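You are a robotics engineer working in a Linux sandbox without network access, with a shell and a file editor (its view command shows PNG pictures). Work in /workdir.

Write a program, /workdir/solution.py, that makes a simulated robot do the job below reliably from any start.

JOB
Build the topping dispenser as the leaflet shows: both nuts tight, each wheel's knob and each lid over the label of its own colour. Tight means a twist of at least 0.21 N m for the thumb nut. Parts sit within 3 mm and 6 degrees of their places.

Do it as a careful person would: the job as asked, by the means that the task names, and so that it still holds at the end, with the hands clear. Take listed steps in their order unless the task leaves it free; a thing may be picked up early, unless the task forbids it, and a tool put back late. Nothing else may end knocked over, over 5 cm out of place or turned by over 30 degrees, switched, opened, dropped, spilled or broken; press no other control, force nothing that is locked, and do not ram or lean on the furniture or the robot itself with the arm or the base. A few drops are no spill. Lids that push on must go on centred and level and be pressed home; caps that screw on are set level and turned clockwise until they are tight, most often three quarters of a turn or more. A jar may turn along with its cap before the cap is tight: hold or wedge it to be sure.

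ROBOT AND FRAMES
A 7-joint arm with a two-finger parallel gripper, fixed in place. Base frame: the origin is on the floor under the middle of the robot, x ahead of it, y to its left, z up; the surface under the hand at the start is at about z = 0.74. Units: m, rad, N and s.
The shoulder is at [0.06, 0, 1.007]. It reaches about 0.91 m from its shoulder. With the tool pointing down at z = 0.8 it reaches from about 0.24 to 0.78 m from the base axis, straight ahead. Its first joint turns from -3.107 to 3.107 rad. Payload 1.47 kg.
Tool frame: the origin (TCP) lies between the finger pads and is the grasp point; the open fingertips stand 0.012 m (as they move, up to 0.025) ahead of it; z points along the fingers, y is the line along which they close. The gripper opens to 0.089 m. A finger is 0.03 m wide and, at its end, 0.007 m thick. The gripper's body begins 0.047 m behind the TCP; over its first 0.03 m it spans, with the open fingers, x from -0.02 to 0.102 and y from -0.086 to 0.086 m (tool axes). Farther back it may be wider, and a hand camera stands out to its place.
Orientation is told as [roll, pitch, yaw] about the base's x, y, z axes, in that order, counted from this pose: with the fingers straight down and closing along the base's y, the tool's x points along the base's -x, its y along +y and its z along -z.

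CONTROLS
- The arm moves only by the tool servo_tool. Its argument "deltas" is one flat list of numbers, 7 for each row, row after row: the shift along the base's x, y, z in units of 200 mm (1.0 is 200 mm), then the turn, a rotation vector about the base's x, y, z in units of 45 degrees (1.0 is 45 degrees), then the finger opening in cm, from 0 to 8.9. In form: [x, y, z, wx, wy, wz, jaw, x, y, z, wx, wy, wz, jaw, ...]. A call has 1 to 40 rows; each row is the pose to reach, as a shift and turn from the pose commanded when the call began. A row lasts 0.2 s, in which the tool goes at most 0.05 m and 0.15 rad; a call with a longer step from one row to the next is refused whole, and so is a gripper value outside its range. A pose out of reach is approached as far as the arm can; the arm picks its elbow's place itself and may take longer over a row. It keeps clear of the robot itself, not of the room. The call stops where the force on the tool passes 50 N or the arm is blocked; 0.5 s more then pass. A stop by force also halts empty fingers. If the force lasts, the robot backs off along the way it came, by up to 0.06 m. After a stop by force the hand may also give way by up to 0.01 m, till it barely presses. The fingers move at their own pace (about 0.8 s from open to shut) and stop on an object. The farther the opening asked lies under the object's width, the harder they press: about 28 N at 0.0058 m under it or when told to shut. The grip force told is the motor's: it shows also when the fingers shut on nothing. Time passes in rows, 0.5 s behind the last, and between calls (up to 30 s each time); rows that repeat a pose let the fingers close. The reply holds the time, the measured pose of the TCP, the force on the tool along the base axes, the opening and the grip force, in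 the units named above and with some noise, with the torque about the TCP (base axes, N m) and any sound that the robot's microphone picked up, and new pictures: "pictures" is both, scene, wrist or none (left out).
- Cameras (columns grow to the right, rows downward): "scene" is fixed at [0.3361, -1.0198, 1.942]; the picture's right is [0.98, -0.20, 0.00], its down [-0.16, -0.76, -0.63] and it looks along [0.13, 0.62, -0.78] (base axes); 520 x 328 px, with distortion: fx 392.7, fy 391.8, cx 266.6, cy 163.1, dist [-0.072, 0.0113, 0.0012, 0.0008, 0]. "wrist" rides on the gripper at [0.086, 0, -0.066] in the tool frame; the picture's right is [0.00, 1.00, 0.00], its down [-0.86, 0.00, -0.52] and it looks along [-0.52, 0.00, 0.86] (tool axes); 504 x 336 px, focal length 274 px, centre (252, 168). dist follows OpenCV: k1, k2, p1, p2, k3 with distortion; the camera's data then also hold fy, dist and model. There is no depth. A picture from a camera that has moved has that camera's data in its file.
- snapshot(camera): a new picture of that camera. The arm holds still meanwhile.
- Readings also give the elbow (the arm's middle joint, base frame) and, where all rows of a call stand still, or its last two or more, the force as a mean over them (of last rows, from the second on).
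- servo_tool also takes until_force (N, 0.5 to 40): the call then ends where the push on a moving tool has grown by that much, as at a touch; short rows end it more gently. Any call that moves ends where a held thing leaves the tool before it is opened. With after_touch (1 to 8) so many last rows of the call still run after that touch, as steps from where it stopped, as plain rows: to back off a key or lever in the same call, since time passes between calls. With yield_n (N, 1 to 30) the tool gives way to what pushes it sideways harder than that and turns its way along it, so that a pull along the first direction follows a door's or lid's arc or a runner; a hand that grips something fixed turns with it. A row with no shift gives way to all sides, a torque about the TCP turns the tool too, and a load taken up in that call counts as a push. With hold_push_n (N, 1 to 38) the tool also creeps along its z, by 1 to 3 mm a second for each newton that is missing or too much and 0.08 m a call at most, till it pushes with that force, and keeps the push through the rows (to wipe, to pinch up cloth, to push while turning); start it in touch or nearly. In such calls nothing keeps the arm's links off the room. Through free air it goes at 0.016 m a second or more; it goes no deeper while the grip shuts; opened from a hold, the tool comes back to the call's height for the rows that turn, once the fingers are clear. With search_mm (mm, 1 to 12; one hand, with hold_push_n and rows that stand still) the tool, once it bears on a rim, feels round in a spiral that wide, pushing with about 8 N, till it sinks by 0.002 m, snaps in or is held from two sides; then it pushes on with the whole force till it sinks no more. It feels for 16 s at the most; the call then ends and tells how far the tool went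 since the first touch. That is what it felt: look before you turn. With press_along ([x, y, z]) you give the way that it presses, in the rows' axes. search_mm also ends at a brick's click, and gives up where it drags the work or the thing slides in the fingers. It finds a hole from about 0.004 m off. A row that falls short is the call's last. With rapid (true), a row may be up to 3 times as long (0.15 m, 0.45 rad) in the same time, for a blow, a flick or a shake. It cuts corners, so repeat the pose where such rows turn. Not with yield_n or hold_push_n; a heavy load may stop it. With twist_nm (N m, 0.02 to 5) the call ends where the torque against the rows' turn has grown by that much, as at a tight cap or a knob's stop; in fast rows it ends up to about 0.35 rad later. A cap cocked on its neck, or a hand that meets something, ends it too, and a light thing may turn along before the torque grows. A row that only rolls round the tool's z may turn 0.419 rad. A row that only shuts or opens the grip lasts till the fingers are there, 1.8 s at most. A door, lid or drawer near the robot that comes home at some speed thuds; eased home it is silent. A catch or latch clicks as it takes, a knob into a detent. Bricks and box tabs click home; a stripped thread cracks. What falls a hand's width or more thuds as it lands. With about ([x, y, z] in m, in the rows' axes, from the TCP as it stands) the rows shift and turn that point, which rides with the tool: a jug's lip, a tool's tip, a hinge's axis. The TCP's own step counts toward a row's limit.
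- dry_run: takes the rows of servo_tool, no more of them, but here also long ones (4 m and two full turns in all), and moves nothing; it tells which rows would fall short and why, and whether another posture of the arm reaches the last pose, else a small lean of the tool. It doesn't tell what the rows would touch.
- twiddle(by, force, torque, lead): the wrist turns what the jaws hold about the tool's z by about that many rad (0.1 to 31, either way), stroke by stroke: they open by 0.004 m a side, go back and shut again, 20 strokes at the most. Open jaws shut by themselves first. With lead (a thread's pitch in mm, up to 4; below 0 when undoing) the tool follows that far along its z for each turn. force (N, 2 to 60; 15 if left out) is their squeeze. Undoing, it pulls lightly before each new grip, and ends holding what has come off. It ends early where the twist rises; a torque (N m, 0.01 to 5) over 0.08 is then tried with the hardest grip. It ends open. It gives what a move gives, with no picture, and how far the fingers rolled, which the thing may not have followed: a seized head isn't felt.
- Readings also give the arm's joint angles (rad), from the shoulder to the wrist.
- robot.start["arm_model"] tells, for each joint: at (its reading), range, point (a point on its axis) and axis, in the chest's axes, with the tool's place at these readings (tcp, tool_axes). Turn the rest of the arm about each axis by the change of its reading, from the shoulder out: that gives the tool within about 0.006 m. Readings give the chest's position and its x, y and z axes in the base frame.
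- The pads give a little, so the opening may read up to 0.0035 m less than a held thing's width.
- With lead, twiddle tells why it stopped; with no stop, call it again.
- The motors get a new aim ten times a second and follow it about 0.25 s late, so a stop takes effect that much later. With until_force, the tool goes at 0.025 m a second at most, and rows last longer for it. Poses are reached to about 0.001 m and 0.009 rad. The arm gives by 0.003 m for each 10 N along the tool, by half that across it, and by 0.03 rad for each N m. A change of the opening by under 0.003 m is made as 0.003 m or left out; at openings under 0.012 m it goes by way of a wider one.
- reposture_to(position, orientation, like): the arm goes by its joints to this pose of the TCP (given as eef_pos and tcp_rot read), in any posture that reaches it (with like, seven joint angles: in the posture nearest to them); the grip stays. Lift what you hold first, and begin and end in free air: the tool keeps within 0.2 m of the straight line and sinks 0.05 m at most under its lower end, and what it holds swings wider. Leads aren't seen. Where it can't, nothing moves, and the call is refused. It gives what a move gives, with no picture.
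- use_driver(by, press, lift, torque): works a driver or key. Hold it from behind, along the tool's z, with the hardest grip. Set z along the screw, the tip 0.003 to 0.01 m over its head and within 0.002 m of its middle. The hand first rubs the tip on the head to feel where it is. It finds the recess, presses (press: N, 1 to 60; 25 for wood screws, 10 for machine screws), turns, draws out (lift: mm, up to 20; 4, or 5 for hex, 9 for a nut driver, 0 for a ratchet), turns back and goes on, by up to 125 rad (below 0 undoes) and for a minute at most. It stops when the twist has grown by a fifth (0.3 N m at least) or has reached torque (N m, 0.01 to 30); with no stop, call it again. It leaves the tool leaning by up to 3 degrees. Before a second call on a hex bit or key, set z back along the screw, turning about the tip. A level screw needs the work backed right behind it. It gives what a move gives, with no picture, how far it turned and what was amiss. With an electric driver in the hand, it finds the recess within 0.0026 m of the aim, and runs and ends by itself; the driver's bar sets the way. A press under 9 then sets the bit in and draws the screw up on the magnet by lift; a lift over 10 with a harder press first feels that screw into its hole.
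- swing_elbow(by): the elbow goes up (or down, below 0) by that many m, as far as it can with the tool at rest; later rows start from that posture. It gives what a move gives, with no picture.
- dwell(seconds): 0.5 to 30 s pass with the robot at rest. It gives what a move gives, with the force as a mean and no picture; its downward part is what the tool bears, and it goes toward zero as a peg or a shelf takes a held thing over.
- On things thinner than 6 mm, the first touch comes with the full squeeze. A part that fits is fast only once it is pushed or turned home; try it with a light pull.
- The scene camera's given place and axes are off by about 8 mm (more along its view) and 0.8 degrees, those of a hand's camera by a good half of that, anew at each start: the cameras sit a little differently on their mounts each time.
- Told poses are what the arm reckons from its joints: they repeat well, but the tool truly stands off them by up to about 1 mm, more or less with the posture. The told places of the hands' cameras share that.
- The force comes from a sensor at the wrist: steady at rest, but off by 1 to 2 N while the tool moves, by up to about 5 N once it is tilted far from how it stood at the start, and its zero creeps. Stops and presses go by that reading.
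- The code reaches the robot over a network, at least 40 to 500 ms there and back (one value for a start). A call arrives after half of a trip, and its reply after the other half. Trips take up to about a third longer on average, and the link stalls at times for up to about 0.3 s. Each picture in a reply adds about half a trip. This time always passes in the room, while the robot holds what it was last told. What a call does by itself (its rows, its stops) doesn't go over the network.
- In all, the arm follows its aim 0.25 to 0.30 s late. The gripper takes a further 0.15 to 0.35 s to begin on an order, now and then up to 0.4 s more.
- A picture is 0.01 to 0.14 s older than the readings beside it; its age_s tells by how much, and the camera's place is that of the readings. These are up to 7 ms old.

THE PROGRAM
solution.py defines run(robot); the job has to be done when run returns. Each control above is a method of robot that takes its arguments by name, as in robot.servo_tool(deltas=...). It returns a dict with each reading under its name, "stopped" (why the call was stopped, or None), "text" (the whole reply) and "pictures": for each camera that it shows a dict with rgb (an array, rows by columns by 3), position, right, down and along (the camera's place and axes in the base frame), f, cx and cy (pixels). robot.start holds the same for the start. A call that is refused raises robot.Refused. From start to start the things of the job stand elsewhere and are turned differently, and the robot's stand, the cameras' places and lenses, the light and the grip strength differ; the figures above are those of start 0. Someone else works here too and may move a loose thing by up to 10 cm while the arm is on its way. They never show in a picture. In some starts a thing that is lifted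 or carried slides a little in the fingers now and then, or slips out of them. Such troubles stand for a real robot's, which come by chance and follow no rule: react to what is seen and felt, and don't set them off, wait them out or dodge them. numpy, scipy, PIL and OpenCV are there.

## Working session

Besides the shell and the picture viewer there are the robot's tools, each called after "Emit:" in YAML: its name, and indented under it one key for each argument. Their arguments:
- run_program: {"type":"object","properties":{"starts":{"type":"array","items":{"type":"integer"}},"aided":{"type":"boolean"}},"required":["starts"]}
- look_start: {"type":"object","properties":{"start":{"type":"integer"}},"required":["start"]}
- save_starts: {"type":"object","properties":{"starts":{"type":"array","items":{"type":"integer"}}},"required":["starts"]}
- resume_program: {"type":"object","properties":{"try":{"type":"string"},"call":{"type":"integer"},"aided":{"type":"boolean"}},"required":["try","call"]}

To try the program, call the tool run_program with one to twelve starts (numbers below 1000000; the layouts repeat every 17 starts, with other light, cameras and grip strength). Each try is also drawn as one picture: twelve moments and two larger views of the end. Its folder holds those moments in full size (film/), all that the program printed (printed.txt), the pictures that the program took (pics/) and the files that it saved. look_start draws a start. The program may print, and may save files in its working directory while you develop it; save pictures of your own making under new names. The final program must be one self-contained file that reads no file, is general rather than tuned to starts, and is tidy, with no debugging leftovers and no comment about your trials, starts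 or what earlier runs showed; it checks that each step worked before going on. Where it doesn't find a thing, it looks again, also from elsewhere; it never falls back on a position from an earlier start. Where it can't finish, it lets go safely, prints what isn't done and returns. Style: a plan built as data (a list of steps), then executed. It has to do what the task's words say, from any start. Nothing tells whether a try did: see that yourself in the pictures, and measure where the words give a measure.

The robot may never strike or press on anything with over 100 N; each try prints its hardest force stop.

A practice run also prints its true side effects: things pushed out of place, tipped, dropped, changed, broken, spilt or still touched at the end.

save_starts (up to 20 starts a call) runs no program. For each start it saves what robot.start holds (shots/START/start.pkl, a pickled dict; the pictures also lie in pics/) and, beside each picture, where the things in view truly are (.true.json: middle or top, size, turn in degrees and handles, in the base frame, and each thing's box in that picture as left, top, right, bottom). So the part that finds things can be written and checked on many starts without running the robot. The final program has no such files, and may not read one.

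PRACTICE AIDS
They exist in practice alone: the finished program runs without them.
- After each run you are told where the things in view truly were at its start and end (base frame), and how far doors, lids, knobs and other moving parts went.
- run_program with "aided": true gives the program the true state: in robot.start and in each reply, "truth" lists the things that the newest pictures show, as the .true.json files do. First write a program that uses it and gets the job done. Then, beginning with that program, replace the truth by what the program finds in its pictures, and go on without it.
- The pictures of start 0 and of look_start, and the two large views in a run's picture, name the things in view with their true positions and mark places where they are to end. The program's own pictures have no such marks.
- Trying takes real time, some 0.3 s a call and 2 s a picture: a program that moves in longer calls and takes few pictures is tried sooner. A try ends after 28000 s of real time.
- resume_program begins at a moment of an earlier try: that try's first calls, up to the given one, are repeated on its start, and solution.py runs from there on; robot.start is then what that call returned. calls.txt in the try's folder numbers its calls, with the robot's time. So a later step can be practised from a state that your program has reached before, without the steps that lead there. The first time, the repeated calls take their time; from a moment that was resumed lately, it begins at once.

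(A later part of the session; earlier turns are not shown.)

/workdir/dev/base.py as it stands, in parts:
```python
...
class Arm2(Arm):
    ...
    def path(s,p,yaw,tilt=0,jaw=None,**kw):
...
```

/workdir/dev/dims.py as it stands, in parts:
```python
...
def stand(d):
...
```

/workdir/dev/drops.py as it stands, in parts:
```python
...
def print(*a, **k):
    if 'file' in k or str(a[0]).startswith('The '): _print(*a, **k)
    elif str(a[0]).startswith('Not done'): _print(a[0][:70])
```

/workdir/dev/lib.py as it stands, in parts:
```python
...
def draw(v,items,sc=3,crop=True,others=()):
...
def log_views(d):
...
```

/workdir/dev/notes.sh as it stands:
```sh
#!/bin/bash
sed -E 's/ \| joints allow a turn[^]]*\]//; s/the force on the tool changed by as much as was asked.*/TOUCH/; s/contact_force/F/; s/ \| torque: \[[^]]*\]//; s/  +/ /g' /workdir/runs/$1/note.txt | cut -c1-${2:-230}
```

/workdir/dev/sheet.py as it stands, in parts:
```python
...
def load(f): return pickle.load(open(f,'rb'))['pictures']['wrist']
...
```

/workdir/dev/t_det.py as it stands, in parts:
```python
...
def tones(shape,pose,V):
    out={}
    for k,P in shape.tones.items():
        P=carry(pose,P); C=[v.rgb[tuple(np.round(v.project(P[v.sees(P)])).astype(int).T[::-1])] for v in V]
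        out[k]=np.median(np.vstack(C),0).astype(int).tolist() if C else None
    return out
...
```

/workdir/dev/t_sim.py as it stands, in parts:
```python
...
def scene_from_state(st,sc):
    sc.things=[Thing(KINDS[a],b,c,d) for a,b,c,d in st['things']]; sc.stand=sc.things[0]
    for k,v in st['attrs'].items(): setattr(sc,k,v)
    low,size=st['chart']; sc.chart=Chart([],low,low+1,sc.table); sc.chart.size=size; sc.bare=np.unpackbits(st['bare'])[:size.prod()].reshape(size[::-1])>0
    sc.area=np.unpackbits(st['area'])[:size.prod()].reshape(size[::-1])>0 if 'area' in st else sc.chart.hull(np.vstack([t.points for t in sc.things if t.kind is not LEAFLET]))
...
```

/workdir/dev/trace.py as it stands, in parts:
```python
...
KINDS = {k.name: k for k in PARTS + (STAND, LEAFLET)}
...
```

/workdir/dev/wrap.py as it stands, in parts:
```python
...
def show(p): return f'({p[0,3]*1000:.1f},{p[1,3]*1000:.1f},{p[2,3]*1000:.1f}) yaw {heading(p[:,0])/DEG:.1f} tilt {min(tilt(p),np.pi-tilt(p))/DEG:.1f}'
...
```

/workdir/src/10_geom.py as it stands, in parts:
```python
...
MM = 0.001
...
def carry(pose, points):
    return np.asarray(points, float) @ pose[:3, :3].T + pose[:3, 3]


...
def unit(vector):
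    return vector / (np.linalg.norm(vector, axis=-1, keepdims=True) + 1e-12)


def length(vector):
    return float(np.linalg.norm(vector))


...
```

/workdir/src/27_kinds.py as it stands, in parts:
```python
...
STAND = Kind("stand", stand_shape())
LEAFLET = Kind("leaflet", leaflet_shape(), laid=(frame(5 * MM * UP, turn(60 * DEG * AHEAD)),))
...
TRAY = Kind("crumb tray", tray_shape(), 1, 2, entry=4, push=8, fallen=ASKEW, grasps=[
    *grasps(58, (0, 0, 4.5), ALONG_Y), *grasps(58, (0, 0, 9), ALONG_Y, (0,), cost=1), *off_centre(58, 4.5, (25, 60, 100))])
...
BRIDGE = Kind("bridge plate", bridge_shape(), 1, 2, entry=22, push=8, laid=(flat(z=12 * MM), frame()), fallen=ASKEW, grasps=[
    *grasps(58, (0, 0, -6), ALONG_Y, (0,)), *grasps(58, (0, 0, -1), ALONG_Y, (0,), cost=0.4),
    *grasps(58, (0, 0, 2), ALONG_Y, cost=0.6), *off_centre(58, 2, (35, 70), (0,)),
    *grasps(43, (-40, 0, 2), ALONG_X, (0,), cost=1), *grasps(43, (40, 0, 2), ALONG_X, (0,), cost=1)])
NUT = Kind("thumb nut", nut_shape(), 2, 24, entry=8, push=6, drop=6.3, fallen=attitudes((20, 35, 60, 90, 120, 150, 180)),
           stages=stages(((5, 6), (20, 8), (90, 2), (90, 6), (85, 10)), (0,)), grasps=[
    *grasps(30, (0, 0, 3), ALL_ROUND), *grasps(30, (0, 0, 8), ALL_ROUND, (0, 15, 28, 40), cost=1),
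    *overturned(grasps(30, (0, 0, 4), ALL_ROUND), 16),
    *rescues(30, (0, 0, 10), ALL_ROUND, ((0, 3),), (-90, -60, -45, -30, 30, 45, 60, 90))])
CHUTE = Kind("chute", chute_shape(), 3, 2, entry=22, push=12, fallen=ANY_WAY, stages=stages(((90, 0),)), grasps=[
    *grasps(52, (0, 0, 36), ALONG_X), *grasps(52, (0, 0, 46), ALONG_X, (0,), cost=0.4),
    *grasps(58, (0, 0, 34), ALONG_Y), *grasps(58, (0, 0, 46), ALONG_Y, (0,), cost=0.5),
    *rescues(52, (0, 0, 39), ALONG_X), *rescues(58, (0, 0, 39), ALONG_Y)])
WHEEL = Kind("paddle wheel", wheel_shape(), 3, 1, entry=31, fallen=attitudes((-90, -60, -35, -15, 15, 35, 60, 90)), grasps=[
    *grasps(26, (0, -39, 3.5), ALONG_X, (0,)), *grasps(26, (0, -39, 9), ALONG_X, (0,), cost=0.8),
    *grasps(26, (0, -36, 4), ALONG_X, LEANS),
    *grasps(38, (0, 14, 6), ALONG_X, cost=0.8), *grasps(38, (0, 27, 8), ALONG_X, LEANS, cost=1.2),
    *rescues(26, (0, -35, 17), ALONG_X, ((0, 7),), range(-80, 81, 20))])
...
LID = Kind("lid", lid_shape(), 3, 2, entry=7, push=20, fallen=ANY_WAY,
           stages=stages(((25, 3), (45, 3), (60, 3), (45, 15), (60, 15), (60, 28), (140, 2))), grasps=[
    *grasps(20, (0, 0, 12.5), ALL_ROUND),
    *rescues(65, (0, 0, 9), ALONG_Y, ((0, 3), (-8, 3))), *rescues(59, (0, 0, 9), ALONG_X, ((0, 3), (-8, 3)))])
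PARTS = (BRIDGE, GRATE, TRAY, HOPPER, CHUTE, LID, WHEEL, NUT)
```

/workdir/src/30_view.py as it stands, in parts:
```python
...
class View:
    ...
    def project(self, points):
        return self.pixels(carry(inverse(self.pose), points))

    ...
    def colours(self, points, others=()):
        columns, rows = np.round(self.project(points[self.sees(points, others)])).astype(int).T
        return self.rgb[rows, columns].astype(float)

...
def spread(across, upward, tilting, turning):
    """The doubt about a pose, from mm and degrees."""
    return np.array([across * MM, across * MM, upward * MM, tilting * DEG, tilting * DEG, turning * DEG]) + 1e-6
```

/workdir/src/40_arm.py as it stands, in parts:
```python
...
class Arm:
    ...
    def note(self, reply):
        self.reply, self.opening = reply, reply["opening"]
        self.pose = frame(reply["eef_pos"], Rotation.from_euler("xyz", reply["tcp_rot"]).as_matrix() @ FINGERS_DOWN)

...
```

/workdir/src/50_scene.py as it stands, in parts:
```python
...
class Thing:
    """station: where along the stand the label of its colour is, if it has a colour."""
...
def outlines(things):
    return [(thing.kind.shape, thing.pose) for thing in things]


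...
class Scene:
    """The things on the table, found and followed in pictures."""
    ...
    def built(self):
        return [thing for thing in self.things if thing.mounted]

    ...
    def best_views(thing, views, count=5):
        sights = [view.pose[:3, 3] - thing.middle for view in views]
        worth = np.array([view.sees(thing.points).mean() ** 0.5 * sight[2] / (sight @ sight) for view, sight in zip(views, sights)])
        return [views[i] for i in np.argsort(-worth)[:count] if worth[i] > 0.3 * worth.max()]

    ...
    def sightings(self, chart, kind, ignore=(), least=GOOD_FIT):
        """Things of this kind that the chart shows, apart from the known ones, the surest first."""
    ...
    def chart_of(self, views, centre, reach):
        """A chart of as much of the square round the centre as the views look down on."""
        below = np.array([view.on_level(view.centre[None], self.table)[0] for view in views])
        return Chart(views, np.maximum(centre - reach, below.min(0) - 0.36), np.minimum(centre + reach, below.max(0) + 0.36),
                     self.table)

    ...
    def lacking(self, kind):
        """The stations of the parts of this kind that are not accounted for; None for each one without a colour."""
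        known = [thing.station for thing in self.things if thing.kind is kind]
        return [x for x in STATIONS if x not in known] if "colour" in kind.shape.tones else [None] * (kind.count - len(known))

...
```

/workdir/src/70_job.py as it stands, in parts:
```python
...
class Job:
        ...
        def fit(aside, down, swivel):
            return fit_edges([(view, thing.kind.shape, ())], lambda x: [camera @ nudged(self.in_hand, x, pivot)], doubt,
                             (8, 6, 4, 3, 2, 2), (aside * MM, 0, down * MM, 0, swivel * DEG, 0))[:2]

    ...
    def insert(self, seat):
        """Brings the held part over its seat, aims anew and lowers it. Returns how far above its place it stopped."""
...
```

```bash
cd /workdir && for k in grate 'bridge plate' 'thumb nut' chute 'paddle wheel' hopper lid; do echo "== $k"; for r in runs/014_*; do grep "INSERTED $k" $r/note.txt | awk '{printf "%s ", $NF}'; echo -n "| "; done; echo; done; grep -c "search_mm" runs/014_*/note.txt; cat dev/pics.py
```

```text
== grate
-2.8 | -2.5 | | | -2.1 | -3.4 | -2.5 | -0.8 | -1.9 | -2.2 | -1.1 -4.2 | -2.9 | 
== bridge plate
-0.2 | -0.0 | | | 0.1 | -0.0 | 0.2 | -0.0 | 0.3 | 0.3 | 0.5 | -0.3 | 
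== thumb nut
-0.0 1.4 | 0.0 1.3 | | | 0.4 0.7 | 0.8 0.8 | 0.9 1.2 | 0.5 0.5 | 0.3 | 0.5 0.3 | 0.7 0.6 | 0.6 0.9 | 
== chute
-0.3 -0.3 -0.2 | -0.3 -0.3 -0.3 | | | -0.5 -0.4 -0.5 | -0.5 -0.6 -0.7 | -0.3 -0.4 -0.4 | -0.0 0.2 -0.1 | | 0.0 -0.1 0.1 | 0.1 0.1 -0.2 | -0.5 -0.1 -0.4 | 
== paddle wheel
0.5 0.5 -0.6 | 0.7 0.5 0.4 0.2 | | | 0.4 0.4 0.4 | -0.2 0.0 0.4 | 0.7 0.4 0.7 | 1.0 0.9 0.8 | | 0.7 0.7 0.6 | 0.7 0.9 1.7 | 0.4 0.5 0.2 | 
== hopper
-2.1 -1.8 -1.9 | -0.9 -2.5 -2.2 | | | -1.5 -1.1 0.2 | -0.8 -1.0 -1.0 | -1.5 -1.5 -0.6 | -3.1 -1.9 -2.3 | | -1.9 -0.9 -0.6 | -2.5 -1.2 -1.8 | -1.5 -2.0 -0.6 | 
== lid
0.0 1.1 0.2 | -1.7 -1.5 -0.6 | | | 0.3 -0.4 -0.2 | 0.2 -0.8 -0.8 | -0.1 -0.2 0.1 | 0.3 0.4 -0.4 | | -0.4 -0.4 0.3 | -0.6 -1.0 -0.1 | -0.1 -0.5 -0.4 | 
runs/014_start102/note.txt:2
runs/014_start104/note.txt:2
runs/014_start105/note.txt:13
runs/014_start107/note.txt:0
runs/014_start108/note.txt:5
runs/014_start109/note.txt:1
runs/014_start110/note.txt:1
runs/014_start111/note.txt:4
runs/014_start113/note.txt:3
runs/014_start114/note.txt:7
runs/014_start115/note.txt:3
runs/014_start118/note.txt:0
import sys; sys.path.insert(0,'/workdir/dev')
from lib import *
d=sys.argv[1]; ns=[int(a) for a in sys.argv[3:]]
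L,eye,V=log_views(d)
ims=[]
for v in V:
    if v.n in ns:
        im=cv2.resize(v.rgb,None,fx=1,fy=1,interpolation=cv2.INTER_CUBIC); cv2.putText(im,str(v.n),(5,25),0,.8,(255,255,0),2); ims.append(im)
while len(ims)%2: ims.append(ims[0]*0)
Image.fromarray(np.vstack([np.hstack(ims[i:i+2]) for i in range(0,len(ims),2)])).save(sys.argv[2])
```

```bash
cd /workdir && dev/notes.sh 014_start113 260 | sed -n '/MOUNT thumb nut 148/,$p' | head -40; echo; dev/notes.sh 014_start107 | head -20
```

```text
[125] MOUNT thumb nut 148 t 444.1
[125] PARK thumb nut (351.6,-768.4,740.4) yaw -0.0 tilt 0.0 to (464.9,-420.9,740.4) yaw 60.0 tilt 0.0
[125] pick thumb nut (351.6,-768.4,740.4) yaw -0.0 tilt 0.0 cost 0.0 w 0.03 polar [-1.207 0.817 0.772 0.102 -0.05 -0.486]
[127] fit thumb nut [ 2.1 0.4 -0. ] [0. 0. 0.] 0.64 | in stand (733.0,-66.9,-0.0) yaw 100.5 tilt 0.0
[128] feel short 15.6 [ 5.2 -0.3 -14.8] [-0.1 0.1 0.2] F: [0.1, -0.1, 2.8] | opening: 0.0392 | stopped in row 15: TOUCH
[128] TROUBLE the thumb nut could not be reached: the hand met something
[128] RECOVER None (352.0,-760.2,787.7) yaw -75.2 tilt 28.1 0.0392
[129] straighten [-0.991, 1.021, -0.353, 1.047, 0.347, 0.635, -0.024]
[131] SEARCH [ 0.354 -0.768 0.748]
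[149] review gone [] new [] missing ['thumb nut']
[149] weigh thumb nut 51 0.59 [ 351. -769. 748.] t4 | 0.58 [ 351. -770. 748.] t12
[157] weigh thumb nut 54 0.55 [ 352. -769. 748.] t5 | 0.55 [ 352. -769. 748.] t5
[157] FOUND thumb nut None 0.00 [ 352. -768. 748.] t0
[157] MOUNT thumb nut 148 t 521.9
[157] PARK thumb nut (351.6,-768.1,740.4) yaw -171.6 tilt 0.0 to (424.9,-460.9,740.4) yaw -80.0 tilt 0.0
[157] pick thumb nut (351.6,-768.1,740.4) yaw -171.6 tilt 0.0 cost 0.0 w 0.03 polar [-1.208 0.816 0.772 -0.045 0.022 -0.488]
[159] fit thumb nut [-1.8 0.3 0. ] [-0. -0. 0.] 0.61 | in stand (733.2,-67.2,-0.0) yaw -71.1 tilt 0.0
[160] feel short 15.5 [ 6.5 0.2 -14.3] [-0. 0.6 0.1] F: [0.2, 0.1, 1.9] | opening: 0.0388 | stopped in row 15: TOUCH
[160] TROUBLE the thumb nut could not be reached: the hand met something
[160] RECOVER None (350.7,-762.2,787.9) yaw -66.7 tilt 28.6 0.0388
[161] straighten [-1.204, 0.988, -0.014, 1.059, 0.058, 0.595, -0.082]
[163] SEARCH [ 0.353 -0.768 0.748]
[181] review gone [] new [] missing ['thumb nut']
[181] weigh thumb nut 51 0.58 [ 353. -772. 749.] t5 | 0.57 [ 353. -773. 748.] t10
[189] weigh thumb nut 58 0.56 [ 354. -772. 747.] t5 | 0.56 [ 354. -772. 748.] t5
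[189] FOUND thumb nut None 0.00 [ 353. -771. 748.] t0
[189] MOUNT thumb nut 148 t 602.2
[189] PARK thumb nut (353.3,-771.2,740.4) yaw -154.4 tilt 0.0 to (424.9,-420.9,740.4) yaw -100.0 tilt 0.0
[189] pick thumb nut (353.3,-771.2,740.4) yaw -154.4 tilt 0.0 cost 0.0 w 0.03 polar [-1.208 0.82 0.772 -0.084 0.041 -0.487]
[191] fit thumb nut [-1.2 0.9 0. ] [-0. 0. 0.] 0.58 | in stand (736.3,-65.2,-0.0) yaw -53.9 tilt 0.0
[192] feel short 16.0 [ 5.1 -0.7 -15.2] [-0.2 -0.1 0. ] F: [0.0, 1.1, 3.7] | opening: 0.0392 | stopped in row 15: TOUCH
[192] TROUBLE the thumb nut could not be reached: the hand met something
[192] RECOVER None (351.9,-763.8,788.0) yaw -64.4 tilt 27.9 0.0392
[193] straighten [-1.278, 1.005, 0.11, 1.03, -0.063, 0.621, -0.075]
[195] SEARCH [ 0.355 -0.771 0.748]
[213] review gone [] new [] missing ['thumb nut']
[213] weigh thumb nut 51 0.57 [ 355. -774. 748.] t5 | 0.56 [ 354. -773. 750.] t7
[221] weigh thumb nut 57 0.58 [ 356. -773. 747.] t5 | 0.58 [ 356. -773. 747.] t5
[221] FOUND thumb nut None 0.00 [ 356. -773. 748.] t0
[221] MOUNT thumb nut 148 t 682.0

[0] straighten [1.243, 0.049, 0.007, 1.911, -0.002, 1.18, -1.894]
[24] cal 0.86 [-0.2 4.4 2.3] [ 0.1 0.3 -0.4] (569.0,88.6,741.2) yaw -88.6 tilt 0.0
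[25] !! servo_tool 53.2 [0.5036, -0.4015, 1.0513] F: [-0.1, -0.1, 0.1] | opening: 0.0888 | out of reach, approached as far as the arm can: row 19 (row 19: joint 1 at its end (1 is at the shoulder); short by 0.033 m and 0.017 rad)
[25] TROUBLE a move ended early: the arm fell short
[25] RECOVER None (503.6,-401.5,1051.3) yaw -145.2 tilt 11.7 0.0888
[25] straighten [-3.056, -0.934, 1.641, 1.154, 0.763, 1.686, 1.395]
[26] !! servo_tool 54.1 [0.5036, -0.4017, 1.0538] F: [-0.2, 0.0, 0.1] | opening: 0.0888 | out of reach, approached as far as the arm can: row 1 (row 1: joint 1 at its end (1 is at the shoulder); short by 0.027 m and 0.0 rad)
[26] TROUBLE a move ended early: the arm fell short
[26] RECOVER None (503.6,-401.7,1053.8) yaw -145.1 tilt 11.7 0.0888
[26] straighten [-3.058, -0.93, 1.642, 1.147, 0.761, 1.689, 1.396]
[27] !! servo_tool 54.9 [0.504, -0.4003, 1.056] F: [-0.1, -0.2, 0.0] | opening: 0.0888 | out of reach, approached as far as the arm can: row 1 (row 1: joint 1 at its end (1 is at the shoulder); short by 0.026 m and 0.0 rad)
[27] TROUBLE a move ended early: the arm fell short
[27] RECOVER None (504.0,-400.3,1056.0) yaw -145.1 tilt 11.7 0.0888
[27] straighten [-3.058, -0.929, 1.641, 1.143, 0.761, 1.695, 1.398]
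[28] !! servo_tool 55.7 [0.5042, -0.4, 1.0582] F: [-0.3, -0.1, 0.0] | opening: 0.0888 | out of reach, approached as far as the arm can: row 1 (row 1: joint 1 at its end (1 is at the shoulder); short by 0.025 m and 0.0 rad)
[28] TROUBLE a move ended early: the arm fell short
[28] RECOVER None (504.2,-400.0,1058.2) yaw -145.1 tilt 11.7 0.0888
[28] straighten [-3.063, -0.927, 1.641, 1.133, 0.759, 1.702, 1.4]
[29] !! servo_tool 56.5 [0.5039, -0.4002, 1.0603] F: [0.0, -0.1, -0.1] | opening: 0.0888 | out of reach, approached as far as the arm can: row 1 (row 1: joint 1 at its end (1 is at the shoulder); short by 0.024 m and 0.0 rad)
[29] TROUBLE a move ended early: the arm fell short
```

```bash
cd /workdir && python dev/pics.py 014_start113 /tmp/p.png 127 151 153 155 157 159
```

```text
(no output)
```

View /tmp/p.png

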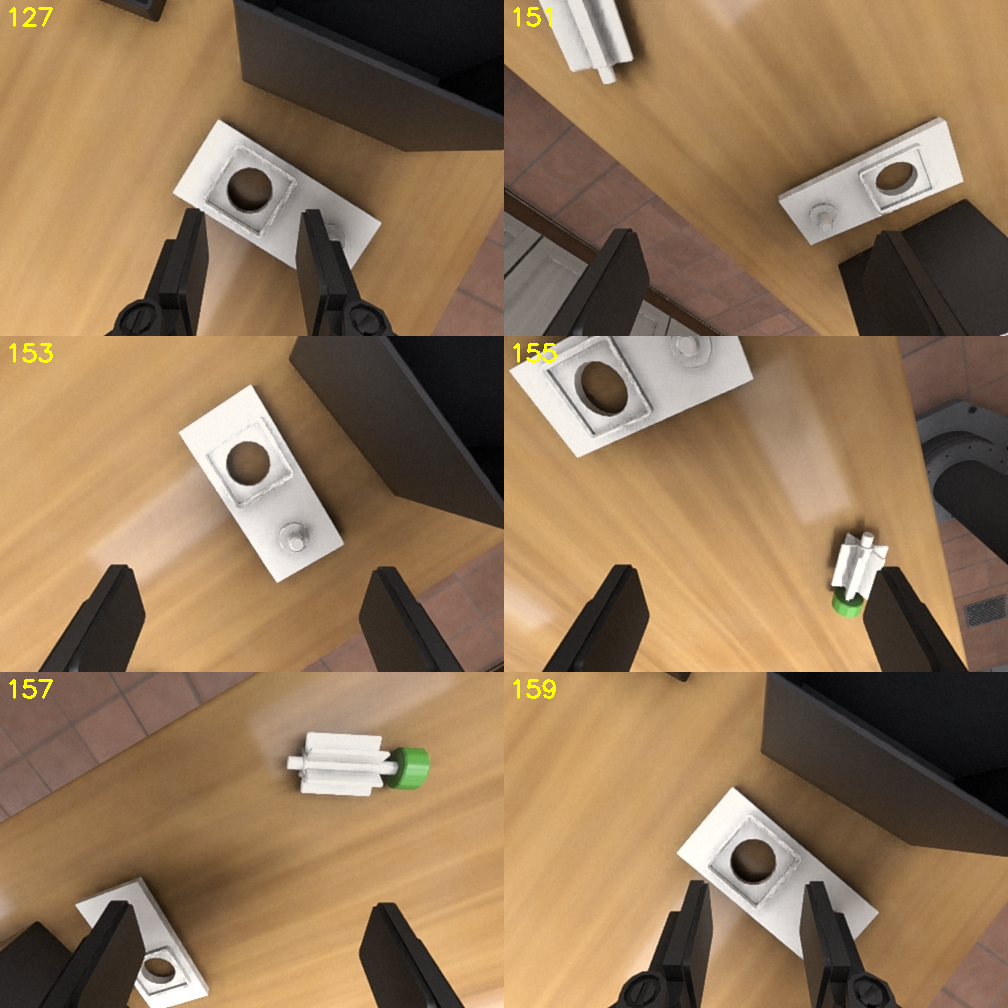

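```bash
cd /workdir && cat > dev/t_cand.py <<'E'
"""all candidates of take_stock with scores; python dev/t_cand.py RUN..."""
import sys; sys.path.insert(0,'/workdir/dev')
from t_sim import *
def stock_views(d):
    L,eye,V=log_views(d); st=[l for l in L if l['name']=='state'][0]; eye.error=st['error']
    cal=[int(l[1:].split(']')[0]) for l in open(f'/workdir/runs/{d}/note.txt') if ' cal ' in l]
    n0=max(c for c in cal if c<st['n'])
    sc=Scene(); scene_from_state(st,sc)
    return sc,[v for v in V if n0<v.n<=st['n']]
if __name__=='__main__':
  for d in sys.argv[1:]:
    sc,V=stock_views(d); sc.chart=sc.chart_of(V,sc.stand.middle,.8); sc.things=[t for t in sc.things if t.kind in (STAND,LEAFLET)]; out=[]
    for kind in PARTS:
        for t in sc.sightings(sc.chart,kind,least=.36):
            share=sc.fit(t,V,spread(.1,0,0,.1))[1]; ok=share>.5 and t.station in sc.lacking(kind)
            v=sc.best_views(t,V)[0]; c=v.project(t.middle); r=max(np.abs(v.project(t.points)-c).max()*1.5,20)
            im=np.array(Image.fromarray(v.rgb).crop((c[0]-r,c[1]-r,c[0]+r,c[1]+r)).resize((80,80),Image.BICUBIC))
            out.append((kind.name,t.pose,share,ok,im))
            if ok: sc.things.append(t)
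    pickle.dump(out,open(f'/tmp/cand_{d}.pkl','wb'))
    print(d,' | '.join(k.name[:6]+' '+' '.join(('' if o[3] else '!')+f'{o[2]*100:.0f}' for o in out if o[0]==k.name) for k in PARTS),flush=True)
E
export OMP_NUM_THREADS=1; R=$(ls runs | grep -E '^01[234]_' | grep -v 107); time (echo $R | tr ' ' '\n' | xargs -P2 -n3 python dev/t_cand.py)
```

```text
012_start1 bridge 80 !68 !33 !18 !18 !20 !29 !42 !9 !41 | grate 81 !43 | crumb  72 | hopper 68 69 63 !38 | chute 80 80 76 !40 !36 | lid 77 69 66 !50 !53 !49 !43 | paddle 72 67 67 !36 | thumb  83 84 !73
012_start4 bridge 81 !52 !11 !18 !19 !10 !10 !22 | grate 80 !42 | crumb  64 | hopper 61 64 63 | chute 81 80 74 !50 !37 | lid 79 65 59 !52 !50 !39 | paddle 70 68 66 !40 | thumb  84 86
012_start10 bridge 69 !33 !27 | grate 73 !38 | crumb  59 | hopper 53 59 55 !36 !36 | chute 73 67 65 !38 | lid 70 62 62 !55 !42 | paddle 68 59 56 | thumb  76 71 !67
012_start15 bridge 83 !62 !11 !14 !3 !12 !15 !23 | grate 80 !41 | crumb  64 | hopper 65 63 58 !38 | chute 83 77 75 !43 !38 | lid 72 64 66 !58 !49 | paddle 67 66 66 | thumb  80 75 !74 !43
013_start12 bridge 84 !90 !15 !12 !40 !32 !32 !38 | grate 81 !43 | crumb  59 !31 | hopper 68 69 67 !39 | chute 88 87 87 | lid 83 69 71 !66 !66 !14 | paddle 66 64 57 | thumb  77 72 !75
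013_start15 bridge 81 !58 !11 !12 !16 !4 !14 !12 | grate 81 !42 | crumb  63 | hopper 65 62 58 !39 | chute 81 80 76 !41 | lid 72 65 65 !57 !50 !48 | paddle 67 67 65 | thumb  80 73 !76 !39
013_start14 bridge 85 !80 !20 !15 !20 !19 !4 !23 !4 !38 | grate 81 !44 | crumb  70 !70 | hopper 76 71 67 !38 | chute 84 83 79 !39 | lid 73 73 69 !69 !63 !54 !41 | paddle 70 71 70 | thumb  86 85 !75
013_start7 bridge 81 !65 !19 !17 !16 !16 !11 !13 !21 !28 !38 | grate 81 !42 | crumb  69 | hopper 74 70 67 !40 | chute 83 83 79 !36 | lid 77 76 69 !56 !60 !42 | paddle 75 73 72 !39 | thumb  88 88 !67
014_start102 bridge 71 !77 !47 !44 !25 !31 !43 !39 | grate 77 !40 !38 | crumb  69 !39 | hopper 65 62 60 !41 | chute 70 72 68 !42 !38 | lid 66 73 66 !62 !49 !51 | paddle 64 66 64 | thumb  76 75 !72
013_start9 bridge 82 !60 !31 !16 !10 !6 !28 !19 !37 | grate 79 !44 | crumb  72 !45 | hopper 70 70 65 | chute 80 76 80 !38 | lid 74 72 68 !61 !57 | paddle 71 68 59 !43 | thumb  83 83 !72 !31
014_start104 bridge 83 !65 !30 !15 !28 !34 !28 !12 !22 !33 | grate 85 !41 | crumb  70 !38 | hopper 74 72 70 !41 | chute 85 81 81 !55 | lid 73 75 65 !57 !61 !59 !40 | paddle 75 77 74 | thumb  87 88 !74 !38
014_start108 bridge 80 !75 !17 !23 | grate 78 !47 | crumb  69 | hopper 75 70 68 | chute 80 77 76 !46 | lid 78 73 67 !51 !56 !39 | paddle 64 67 65 | thumb  83 78 !72 !38
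014_start105 bridge 70 !51 !37 !24 !44 !40 !9 | grate 78 !41 | crumb  68 !38 | hopper 63 62 62 !45 !36 | chute 72 69 69 !37 | lid 72 66 69 !64 !58 !45 !43 | paddle 67 63 63 !37 | thumb  77 73 !67 !39 !37
014_start109 bridge 66 !70 !37 !25 !40 !37 | grate 71 !40 | crumb  60 | hopper 65 59 54 !39 | chute 63 62 58 !37 | lid 68 67 !69 57 !65 !60 !54 | paddle 63 61 58 !40 !39 | thumb  68 66 !68
014_start111 bridge 75 !54 !25 !10 !11 | grate 70 !37 | crumb  63 | hopper 60 60 54 | chute 70 69 69 !38 !36 | lid 72 67 67 !50 !51 !48 | paddle 66 61 65 | thumb  79 76 !72
014_start110 bridge 79 !73 !37 !38 !12 !45 | grate 79 !39 !42 | crumb  59 | hopper 67 64 63 !40 | chute 83 77 71 !49 !42 !37 | lid 75 70 69 !59 !64 !53 | paddle 73 64 66 !39 | thumb  78 80 !68
014_start113 bridge 60 !55 !37 !25 | grate 68 !43 | crumb  63 | hopper 55 52 56 !44 | chute 60 55 59 !38 !37 | lid 65 64 56 !65 !55 !42 | paddle 56 58 52 !36 | thumb  75 65 !63
014_start115 bridge 72 !65 !13 !20 !14 !18 | grate 67 !36 | crumb  59 | hopper 57 59 54 !40 !36 | chute 73 70 65 | lid 75 69 67 !60 !56 !50 | paddle 66 60 56 !42 | thumb  80 76 !65
014_start118 bridge 76 !66 !31 !20 !6 !2 !12 !39 !37 | grate 82 !41 | crumb  63 | hopper 75 66 67 | chute 76 75 78 !38 !44 !37 | lid 70 73 69 !66 !71 !53 !46 !42 | paddle 69 68 70 !39 | thumb  79 80 !75 !38
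014_start114 bridge 66 !67 !28 !15 !39 !37 | grate 71 !40 | crumb  61 !39 | hopper 59 56 56 | chute 68 61 57 | lid 63 59 63 | paddle 57 58 52 | thumb  70 65 !74
real	2m11.570s
user	4m2.213s
sys	0m6.631s
```

```bash
cd /workdir && cat > /tmp/s.py <<'E'
import pickle,glob,numpy as np,cv2
from PIL import Image
rows=[]
for f in sorted(glob.glob('/tmp/cand_*.pkl'))[3:]:
    o=pickle.load(open(f,'rb')); row=[]
    for k,n in (('thumb',3),('lid',6),('bridge',2),('crumb',2),('chute',4)):
        c=[x for x in o if x[0].startswith(k)][:n]
        for x in c:
            im=x[4].copy(); cv2.putText(im,f'{x[2]*100:.0f}',(1,12),0,.45,(0,255,0) if x[3] else (255,0,0),1); row.append(im)
        row+=[np.zeros((80,80,3),np.uint8)]*(n-len(c))
    rows.append(np.hstack(row))
Image.fromarray(np.vstack(rows)).save('/tmp/p.png')
E
python /tmp/s.py
```

```text
(no output)
```

View /tmp/p.png

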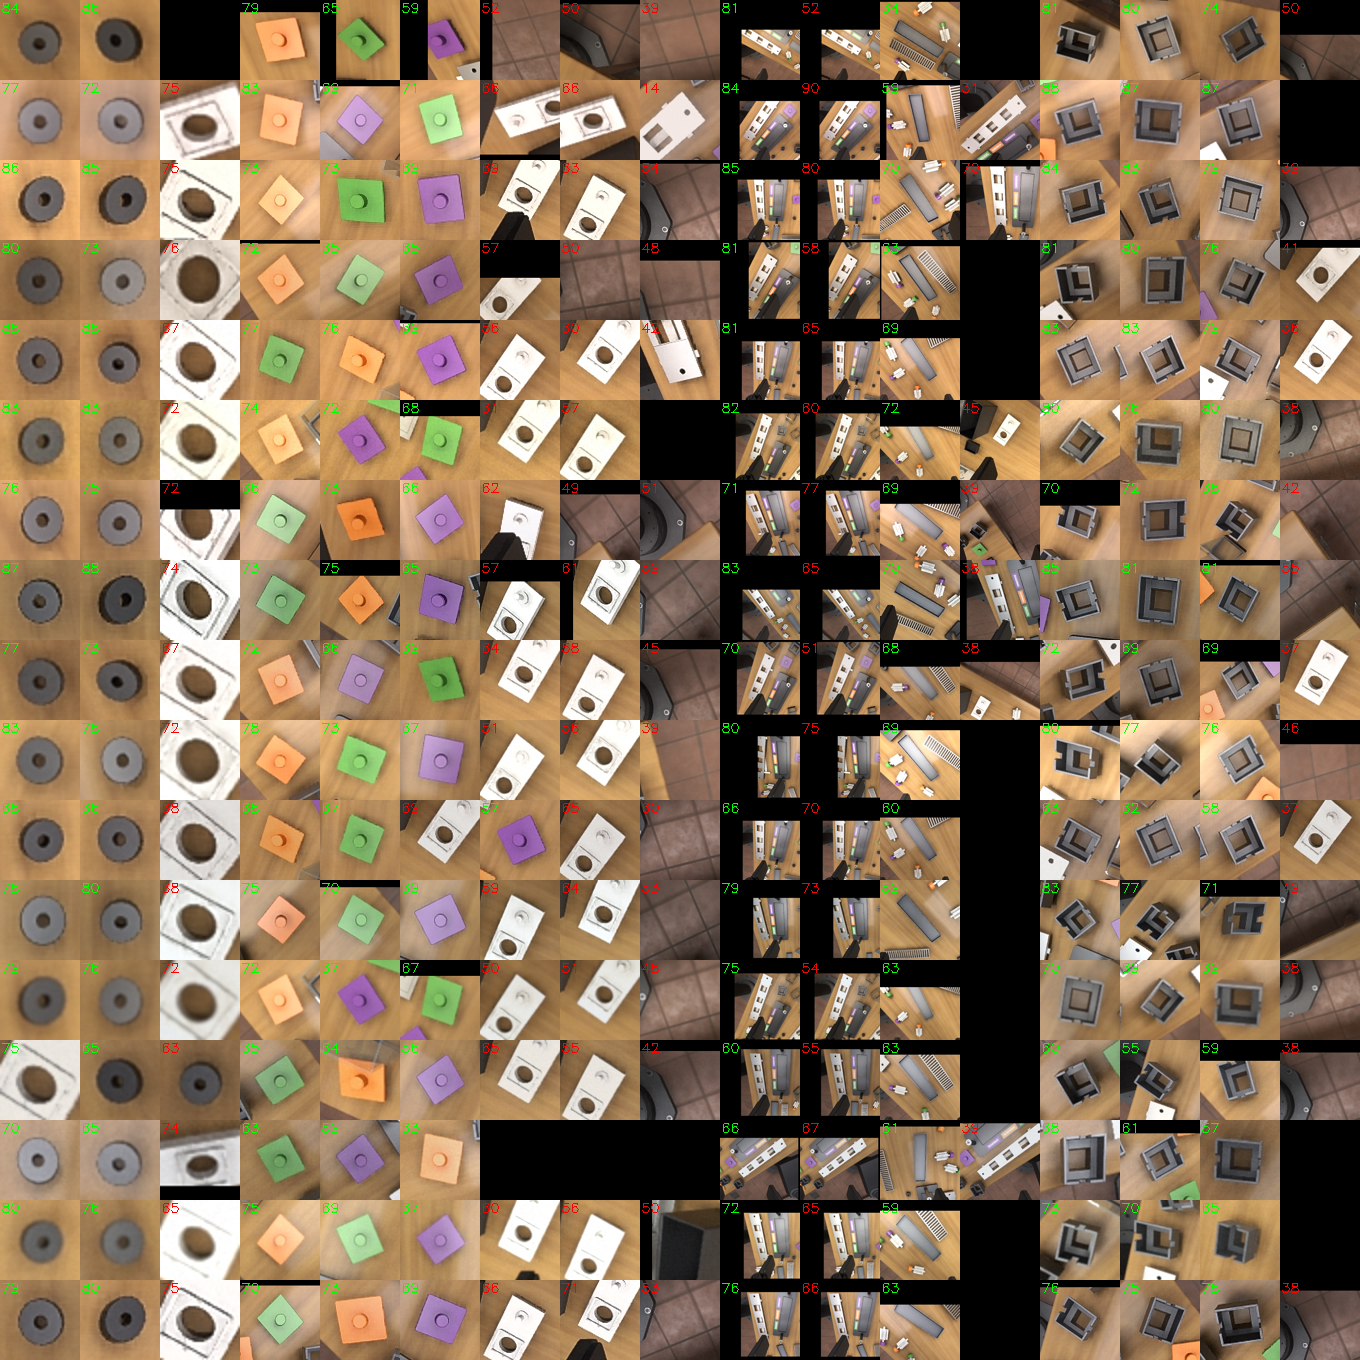

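```bash
cd /workdir && cat > /tmp/c.py <<'E'
import sys; sys.path.insert(0,'/workdir/dev')
from t_cand import *
body={NUT:[(x,y,10) for x in (-7,7) for y in (-7,7)],CHUTE:[(x,y,23.5) for x in (-20,20) for y in (-22,0,22)],TRAY:[(x,y,2) for x in range(-100,101,40) for y in (-15,15)],
 LID:np.array(LID.shape.tones['colour'])/MM, WHEEL:[(x,y,z) for x in(-5,5) for y in(-38,-32) for z in (12,22)],BRIDGE:[(x,y,4) for x in (-120,-40,40,120) for y in (-15,15)]}
res={}
for f in sorted(glob.glob('/tmp/cand_*.pkl')):
    d=f[10:-4]; sc,V=stock_views(d)
    for name,pose,share,ok,_ in pickle.load(open(f,'rb')):
        k=KINDS[name]
        if k not in body or share<.45: continue
        t=Thing(k,pose); P=carry(pose,np.array(body[k])*MM)
        C=np.vstack([v.colours(P) for v in sc.best_views(t,V,8)])/sc.grey
        ch=(C/C.mean(1,keepdims=True)-1).mean(0); w=sc.wood/sc.grey; w=w/w.mean()-1
        if d=='014_start113' and k is NUT: ok=share<.7
        res.setdefault((name,bool(ok)),[]).append((length(ch),max(unit(ch)@l for l in sc.labels.values()),np.median(C.mean(1)),ch@w/(w@w),share))
    print(d,sc.grey,sc.wood,round(length(w),2))
for k,v in sorted(res.items()):
    v=np.array(v); print(k,len(v)); 
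    for i,n in enumerate(('chroma','hue','bright','woodness')): print('   ',n,np.percentile(v[:,i],[0,10,50,90,100]).round(2))
print(np.array(sorted(res['lid',False]))[-25:])
E
python /tmp/c.py
```

```text
012_start1 [82.  84.  89.5] [173.  141.   98.5] 0.44
012_start10 [87. 81. 82.] [169. 124.  81.] 0.46
012_start15 [88.5 84.5 81.5] [185. 138.  84.] 0.47
012_start4 [89.  83.5 78.5] [174.5 128.   76. ] 0.47
013_start12 [95. 89. 91.] [187. 138.  91.] 0.46
013_start14 [94.  89.5 88.5] [198. 148.  98.] 0.44
013_start15 [89.  83.5 82. ] [184. 137.  84.] 0.47
013_start7 [99.5 92.5 94. ] [204. 152.  98.] 0.45
013_start9 [97.5 93.5 87.5] [206. 156.  92.] 0.47
014_start102 [85.5 80.5 83. ] [187.  140.5  93. ] 0.45
014_start104 [69. 69. 73.] [157. 124.  81.] 0.48
014_start105 [81.  77.  78.5] [175. 132.  83.] 0.48
014_start108 [98. 95. 96.] [190. 146.  97.] 0.44
014_start109 [86. 83. 85.] [184. 140.  92.] 0.46
014_start110 [81. 82. 84.] [173. 137.  89.] 0.47
014_start111 [81.5 79.  78.5] [181. 139.  86.] 0.47
014_start113 [86. 85. 88.] [179. 140.  93.] 0.46
014_start114 [82. 81. 86.] [163. 128.  87.] 0.45
014_start115 [91. 90. 91.] [193.  151.   96.5] 0.47
014_start118 [79.5 79.  83. ] [179. 138.  92.] 0.48
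('bridge plate', False) 21
    chroma [0.01 0.02 0.02 0.03 0.14]
    hue [0.08 0.5  0.92 0.98 1.  ]
    bright [1.9  2.11 2.46 2.72 2.89]
    woodness [-0.04 -0.03  0.03  0.06  0.31]
('bridge plate', True) 20
    chroma [0.01 0.02 0.02 0.03 0.04]
    hue [0.08 0.47 0.91 0.98 1.  ]
    bright [1.53 2.1  2.47 2.73 2.89]
    woodness [-0.04 -0.03  0.03  0.06  0.07]
('chute', False) 4
    chroma [0.27 0.28 0.31 0.31 0.31]
    hue [0.98 0.98 0.99 1.   1.  ]
    bright [0.58 0.69 0.97 1.18 1.27]
    woodness [0.55 0.58 0.64 0.67 0.68]
('chute', True) 60
    chroma [0.03 0.06 0.09 0.14 0.17]
    hue [0.97 0.98 1.   1.   1.  ]
    bright [0.64 0.73 0.84 0.95 1.23]
    woodness [0.06 0.13 0.2  0.29 0.37]
('crumb tray', False) 1
    chroma [0.11 0.11 0.11 0.11 0.11]
    hue [1. 1. 1. 1. 1.]
    bright [2.65 2.65 2.65 2.65 2.65]
    woodness [0.25 0.25 0.25 0.25 0.25]
('crumb tray', True) 20
    chroma [0.01 0.02 0.03 0.03 0.03]
    hue [0.08 0.1  0.28 0.43 0.88]
    bright [1.38 1.45 1.56 1.71 1.78]
    woodness [-0.07 -0.07 -0.06 -0.04 -0.  ]
('lid', False) 50
    chroma [0.01 0.02 0.06 0.24 0.29]
    hue [0.14 0.69 0.97 0.99 1.  ]
    bright [0.31 1.04 2.64 3.04 3.39]
    woodness [-0.08 -0.02  0.13  0.51  0.64]
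('lid', True) 60
    chroma [0.22 0.34 0.47 0.62 0.77]
    hue [1. 1. 1. 1. 1.]
    bright [1.44 1.56 1.73 2.08 2.3 ]
    woodness [-0.37 -0.32  0.33  1.32  1.59]
('paddle wheel', True) 60
    chroma [0.32 0.37 0.52 0.8  0.87]
    hue [0.99 0.99 1.   1.   1.  ]
    bright [1.22 1.31 1.54 1.84 2.14]
    woodness [-0.3  -0.28  0.44  1.72  1.87]
('thumb nut', False) 19
    chroma [0.27 0.3  0.39 0.43 0.46]
    hue [0.98 0.99 1.   1.   1.  ]
    bright [0.72 0.74 0.89 1.09 1.16]
    woodness [0.58 0.67 0.86 0.91 1.01]
('thumb nut', True) 40
    chroma [nan nan nan nan nan]
    hue [nan nan nan nan nan]
    bright [0.69 0.79 0.93 1.1  1.87]
    woodness [nan nan nan nan nan]
[[0.066 0.924 2.461 0.139 0.687]
 [0.075 0.908 2.653 0.154 0.599]
 [0.084 0.932 3.062 0.171 0.641]
 [0.096 0.962 2.63  0.209 0.65 ]
 [0.102 0.978 2.657 0.217 0.638]
 [0.104 0.978 2.681 0.218 0.708]
 [0.109 0.93  3.225 0.223 0.61 ]
 [0.126 0.992 1.006 0.275 0.515]
 [0.165 0.993 0.841 0.336 0.499]
 [0.2   0.991 1.395 0.422 0.604]
 [0.214 0.99  1.24  0.439 0.502]
 [0.216 0.993 1.585 0.443 0.482]
 [0.225 0.988 1.133 0.456 0.488]
 [0.226 0.992 1.192 0.461 0.533]
 [0.231 0.993 1.415 0.469 0.528]
 [0.237 0.989 1.388 0.522 0.528]
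 [0.239 0.981 1.285 0.512 0.489]
 [0.24  0.967 1.055 0.536 0.544]
 [0.244 0.987 1.042 0.511 0.536]
 [0.244 0.999 1.516 0.494 0.586]
 [0.245 0.991 1.276 0.497 0.516]
 [0.245 0.992 1.202 0.506 0.485]
 [0.263 0.989 0.948 0.529 0.465]
 [0.265 0.992 1.006 0.539 0.45 ]
 [0.291 0.99  1.433 0.641 0.492]]/tmp/c.py:13: RuntimeWarning: invalid value encountered in divide
  ch=(C/C.mean(1,keepdims=True)-1).mean(0); w=sc.wood/sc.grey; w=w/w.mean()-1
```

```bash
cd /workdir && dev/notes.sh 014_start102 200 | sed -n '/MOUNT paddle wheel -80/,$p' | head -48; grep -h ' disp ' runs/014_*/note.txt | awk '{print $NF}' | sort -n | awk '{a[NR]=$1} END {for(i=1;i<=25;i++) printf "%s ", a[i]; print "... median", a[int(NR/2)], NR}'
```

```text
[170] MOUNT paddle wheel -80 t 644.6
[170] PARK paddle wheel (551.9,-560.7,740.6) yaw 178.4 tilt 0.0 to (597.7,-341.1,740.6) yaw -120.0 tilt 0.0
[170] pick paddle wheel (551.9,-560.7,740.6) yaw 178.4 tilt 0.0 cost 0.0 w 0.026000000000000002 polar [-0.814 0.718 0.772 0.786 -0.185 -0.185]
[172] fit paddle wheel [-1. -0.6 0. ] [ 0. 0. -0.2] 0.7 | in stand (559.5,-47.7,-0.0) yaw -102.0 tilt 0.0
[173] feel short -0.2 [0. 0.5 0.2] [-0.1 0.1 -0.4] F: [1.0, 0.1, 0.2] | opening: 0.0348
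[175] picked 0.0268 [-0.494, 0.941, -0.415, 1.201, 0.166, 0.88, 0.791]
[177] grip paddle wheel [-0.4 -0.2 -0. ] [ 0.3 0.4 -0.4] 0.59
[178] feel short 1.2 [ 1. 0.1 -1. ] [0.2 0.3 0.1] F: [1.2, -0.6, 2.0] | opening: 0.0268
[180] lowered (598.4,-341.5,740.6) yaw -120.0 tilt 0.0
[180] pick paddle wheel (598.4,-341.5,740.6) yaw -120.0 tilt 0.0 cost 0.0 w 0.026000000000000002 polar [-0.568 0.599 0.769 -0.044 0. 0. ]
[182] fit paddle wheel [ 0.3 -0.7 -0. ] [ 0. -0. -0.1] 0.7 | in stand (352.1,34.8,-0.0) yaw -40.2 tilt 0.0
[183] feel short -0.3 [ 0.1 -0.1 0.3] [0.2 0. 0.1] F: [0.5, 0.3, 0.6] | opening: 0.0352
[185] picked 0.0268 [-0.487, 0.6, -0.099, 1.662, 0.077, 0.883, -0.091]
[187] grip paddle wheel [ 0.2 -0.3 10.6] [ 0.1 -12.9 0.2] 0.43
[187] TROUBLE the stand is not where it was
[187] RECOVER paddle wheel (445.9,70.4,940.0) yaw 10.2 tilt 0.5 0.0268
[190] feel short 46.7 [ 5.5 -0.7 -46.4] [-0.4 0.5 0. ] F: [0.8, 0.2, 0.9] | opening: 0.0284 | stopped in row 2: TOUCH
[190] TROUBLE something is in the way where the paddle wheel was to be put down
[190] RECOVER paddle wheel (531.9,-232.4,824.2) yaw -9.8 tilt 13.4 0.0284
[193] feel short 46.6 [ 6. 0.1 -46.2] [ 0. 0. -0.4] F: [0.8, 0.2, 0.8] | opening: 0.0275 | stopped in row 2: TOUCH
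[193] TROUBLE something is in the way where the paddle wheel was to be put down
[193] RECOVER paddle wheel (532.3,-333.3,824.1) yaw -9.4 tilt 12.9 0.0275
[195] TROUBLE the part slipped out of the fingers
[195] RECOVER paddle wheel (593.7,-272.0,824.1) yaw -50.4 tilt 6.6 0.0165
[195] TROUBLE the paddle wheel fell
[196] straighten [-0.086, 0.44, -0.433, 1.751, 0.188, 0.885, 0.295]
[198] SEARCH [ 0.619 -0.302 0.798]
[216] review gone [] new [] missing ['paddle wheel']
[216] weigh paddle wheel 51 0.71 [ 552. -300. 759.] t5 | 0.71 [ 552. -300. 759.] t5
[224] weigh paddle wheel 58 0.75 [ 552. -300. 758.] t4 | 0.75 [ 552. -300. 758.] t4
[224] FOUND paddle wheel -80 0.00 [ 552. -300. 758.] t0
[224] MOUNT paddle wheel -80 t 762.7
[224] pick paddle wheel (552.1,-299.7,740.6) yaw -102.4 tilt 0.0 cost 0.0 w 0.026000000000000002 polar [-0.57 0.539 0.769 -0.354 0. 0. ]
[227] fit paddle wheel [-0. 0.1 -0. ] [ 0. -0. 0.1] 0.68 | in stand (302.9,-2.7,-0.0) yaw -22.4 tilt 0.0
[228] feel short 0.2 [ 0.2 0. -0.2] [-0. -0. -0.] F: [0.5, 0.3, 0.8] | opening: 0.0348
[230] picked 0.0264 [-0.642, 0.428, 0.079, 1.943, -0.045, 0.775, -0.323]
[232] grip paddle wheel [-0.3 -0.5 -0.5] [-0.4 0.9 0.2] 0.5
[232] disp [ 0.8 -0.5 0. ] [ 0. -0. -0.] 0.61
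[234] feel short 4.5 [ 0.5 -0.3 -4.6] [-0.1 0.4 -0.1] F: [1.0, 0.4, 1.1] | opening: 0.0264 | stopped in row 10: TOUCH
[234] INSERTED paddle wheel 0.5
[239] disp [ 0.2 -0.8 -0. ] [-0. 0. -0.1] 0.73
[239] CONFIRMED paddle wheel [0.7 0.8 0.6] [ 0.5 -1.3 0. ]
[239] MOUNT paddle wheel 0 t 799.4
[239] pick paddle wheel (439.6,-466.7,740.6) yaw -76.8 tilt 0.0 cost 0.0 w 0.026000000000000002 polar [-0.948 0.586 0.769 -1.177 0. 0. ]
[241] fit paddle wheel [0.1 0.3 0. ] [0. 0. 0.1] 0.63 | in stand (446.9,-140.2,-0.0) yaw 3.3 tilt 0.0
[242] feel short -0.5 [-0.2 0.1 0.5] [-0.1 -0. 0.3] F: [0.6, 0.2, 0.7] | opening: 0.0352
[244] picked 0.0268 [-0.881, 0.562, -0.077, 1.73, 0.054, 0.852, -1.21]
[246] grip paddle wheel [-0. -0.1 -0.7] [ 0.7 0.8 -0.3] 0.5
0.3 0.34 0.35 0.36 0.36 0.38 0.38 0.38 0.38 0.39 0.39 0.41 0.42 0.42 0.42 0.42 0.43 0.43 0.43 0.44 0.44 0.44 0.44 0.45 0.45 ... median 0.7 352
```

```bash
cd /workdir && dev/notes.sh 014_start102 200 | sed -n '/MOUNT paddle wheel 80/,$p' | head -12; grep -h -B1 ' disp ' runs/014_*/note.txt | grep -v '^--' | paste - - | awk '$NF<0.45' | awk '{print $2,$3,$4,$NF}' | sort | tr '\n' ';'; python dev/pics.py 014_start102 /tmp/p.png 187 232 $(grep 'TROUBLE the stand' runs/014_start102/note.txt | tail -1 | tr -d '[]' | cut -d' ' -f1) 246
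```

```text
[253] MOUNT paddle wheel 80 t 828.5
[253] pick paddle wheel (437.9,-319.1,740.6) yaw -27.6 tilt 0.0 cost 0.0 w 0.026000000000000002 polar [-0.777 0.505 0.769 -1.865 0. 0. ]
[255] fit paddle wheel [ 0.1 -0.3 0. ] [-0. 0. -0.2] 0.62 | in stand (301.7,-117.2,-0.0) yaw 52.2 tilt 0.0
[256] feel short 0.1 [-0.1 0.2 -0.1] [-0.1 -0. 0.2] F: [0.9, 0.4, 0.7] | opening: 0.0352
[258] picked 0.0268 [-0.689, 0.328, -0.091, 2.096, 0.045, 0.717, -1.892]
[260] grip paddle wheel [ 2.1 -0.4 11.2] [ 0.2 -15. -0.4] 0.52
[260] TROUBLE the stand is not where it was
[260] RECOVER paddle wheel (473.6,-89.2,940.2) yaw 9.9 tilt 0.6 0.0268
[263] feel short 3.5 [ 0.6 -0.5 -3.5] [-0.2 0.1 0.4] F: [1.5, -0.5, 1.4] | opening: 0.0264 | stopped in row 9: TOUCH
[265] lowered (457.6,-400.8,740.6) yaw -140.5 tilt 0.0
[265] straighten [-0.843, 0.162, 0.068, 2.3, -0.108, 0.421, 0.202]
[267] SEARCH [ 0.458 -0.401 0.758]
!! twiddle 865.5 0.38;INSERTED lid -0.1 0.44;INSERTED lid -1.0 0.42;INSERTED lid 0.3 0.43;INSERTED lid 0.4 0.43;grip bridge plate 0.38;grip bridge plate 0.42;grip bridge plate 0.44;grip bridge plate 0.44;grip crumb tray 0.3;grip crumb tray 0.34;grip crumb tray 0.35;grip crumb tray 0.36;grip crumb tray 0.36;grip crumb tray 0.38;grip lid [ 0.38;grip lid [ 0.39;grip lid [ 0.42;grip lid [ 0.43;grip lid [-0. 0.41;grip lid [-1.1 0.39;grip paddle wheel 0.42;grip thumb nut 0.44;
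```

View /tmp/p.png

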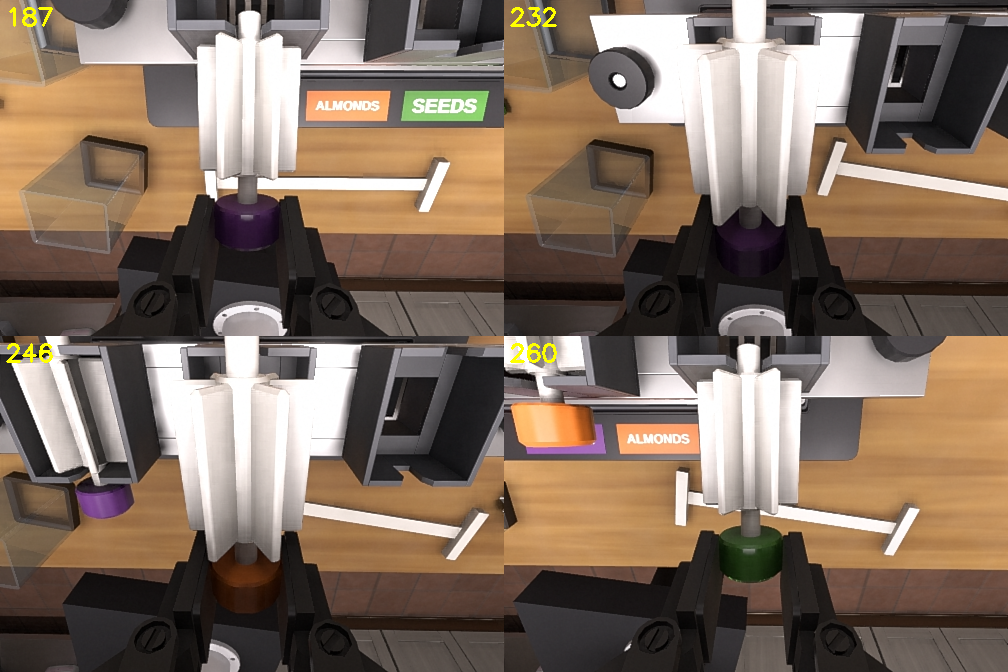

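```bash
cd /workdir && cat > /tmp/v.py <<'E'
import sys; sys.path.insert(0,'/workdir/dev')
from t_sim import *
d='014_start102'; L,eye,V=log_views(d); st=[l for l in L if l['name']=='state' and l['n']<=187][-1]; eye.error=st['error']; sc=Scene(); scene_from_state(st,sc)
ims=[]
for v in V:
    if v.n in (187,232):
        r=[l for l in L if l['n']==v.n and 'reply' in l][0]['reply']; print(v.n,show(v.tool),v.f,v.centre,r['pictures']['wrist'].get('age_s'),v.opening)
        ims.append(np.array(draw(v,outlines(sc.built()),sc=2,crop=False)))
Image.fromarray(np.vstack(ims)).save('/tmp/q.png')
E
python /tmp/v.py
```

```text
187 (446.1,70.2,939.9) yaw 10.1 tilt 0.6 274.3 [251.5 167.5] 0.052 0.0268
232 (448.7,70.2,939.4) yaw 9.9 tilt 0.2 274.3 [251.5 167.5] 0.053 0.0264
```

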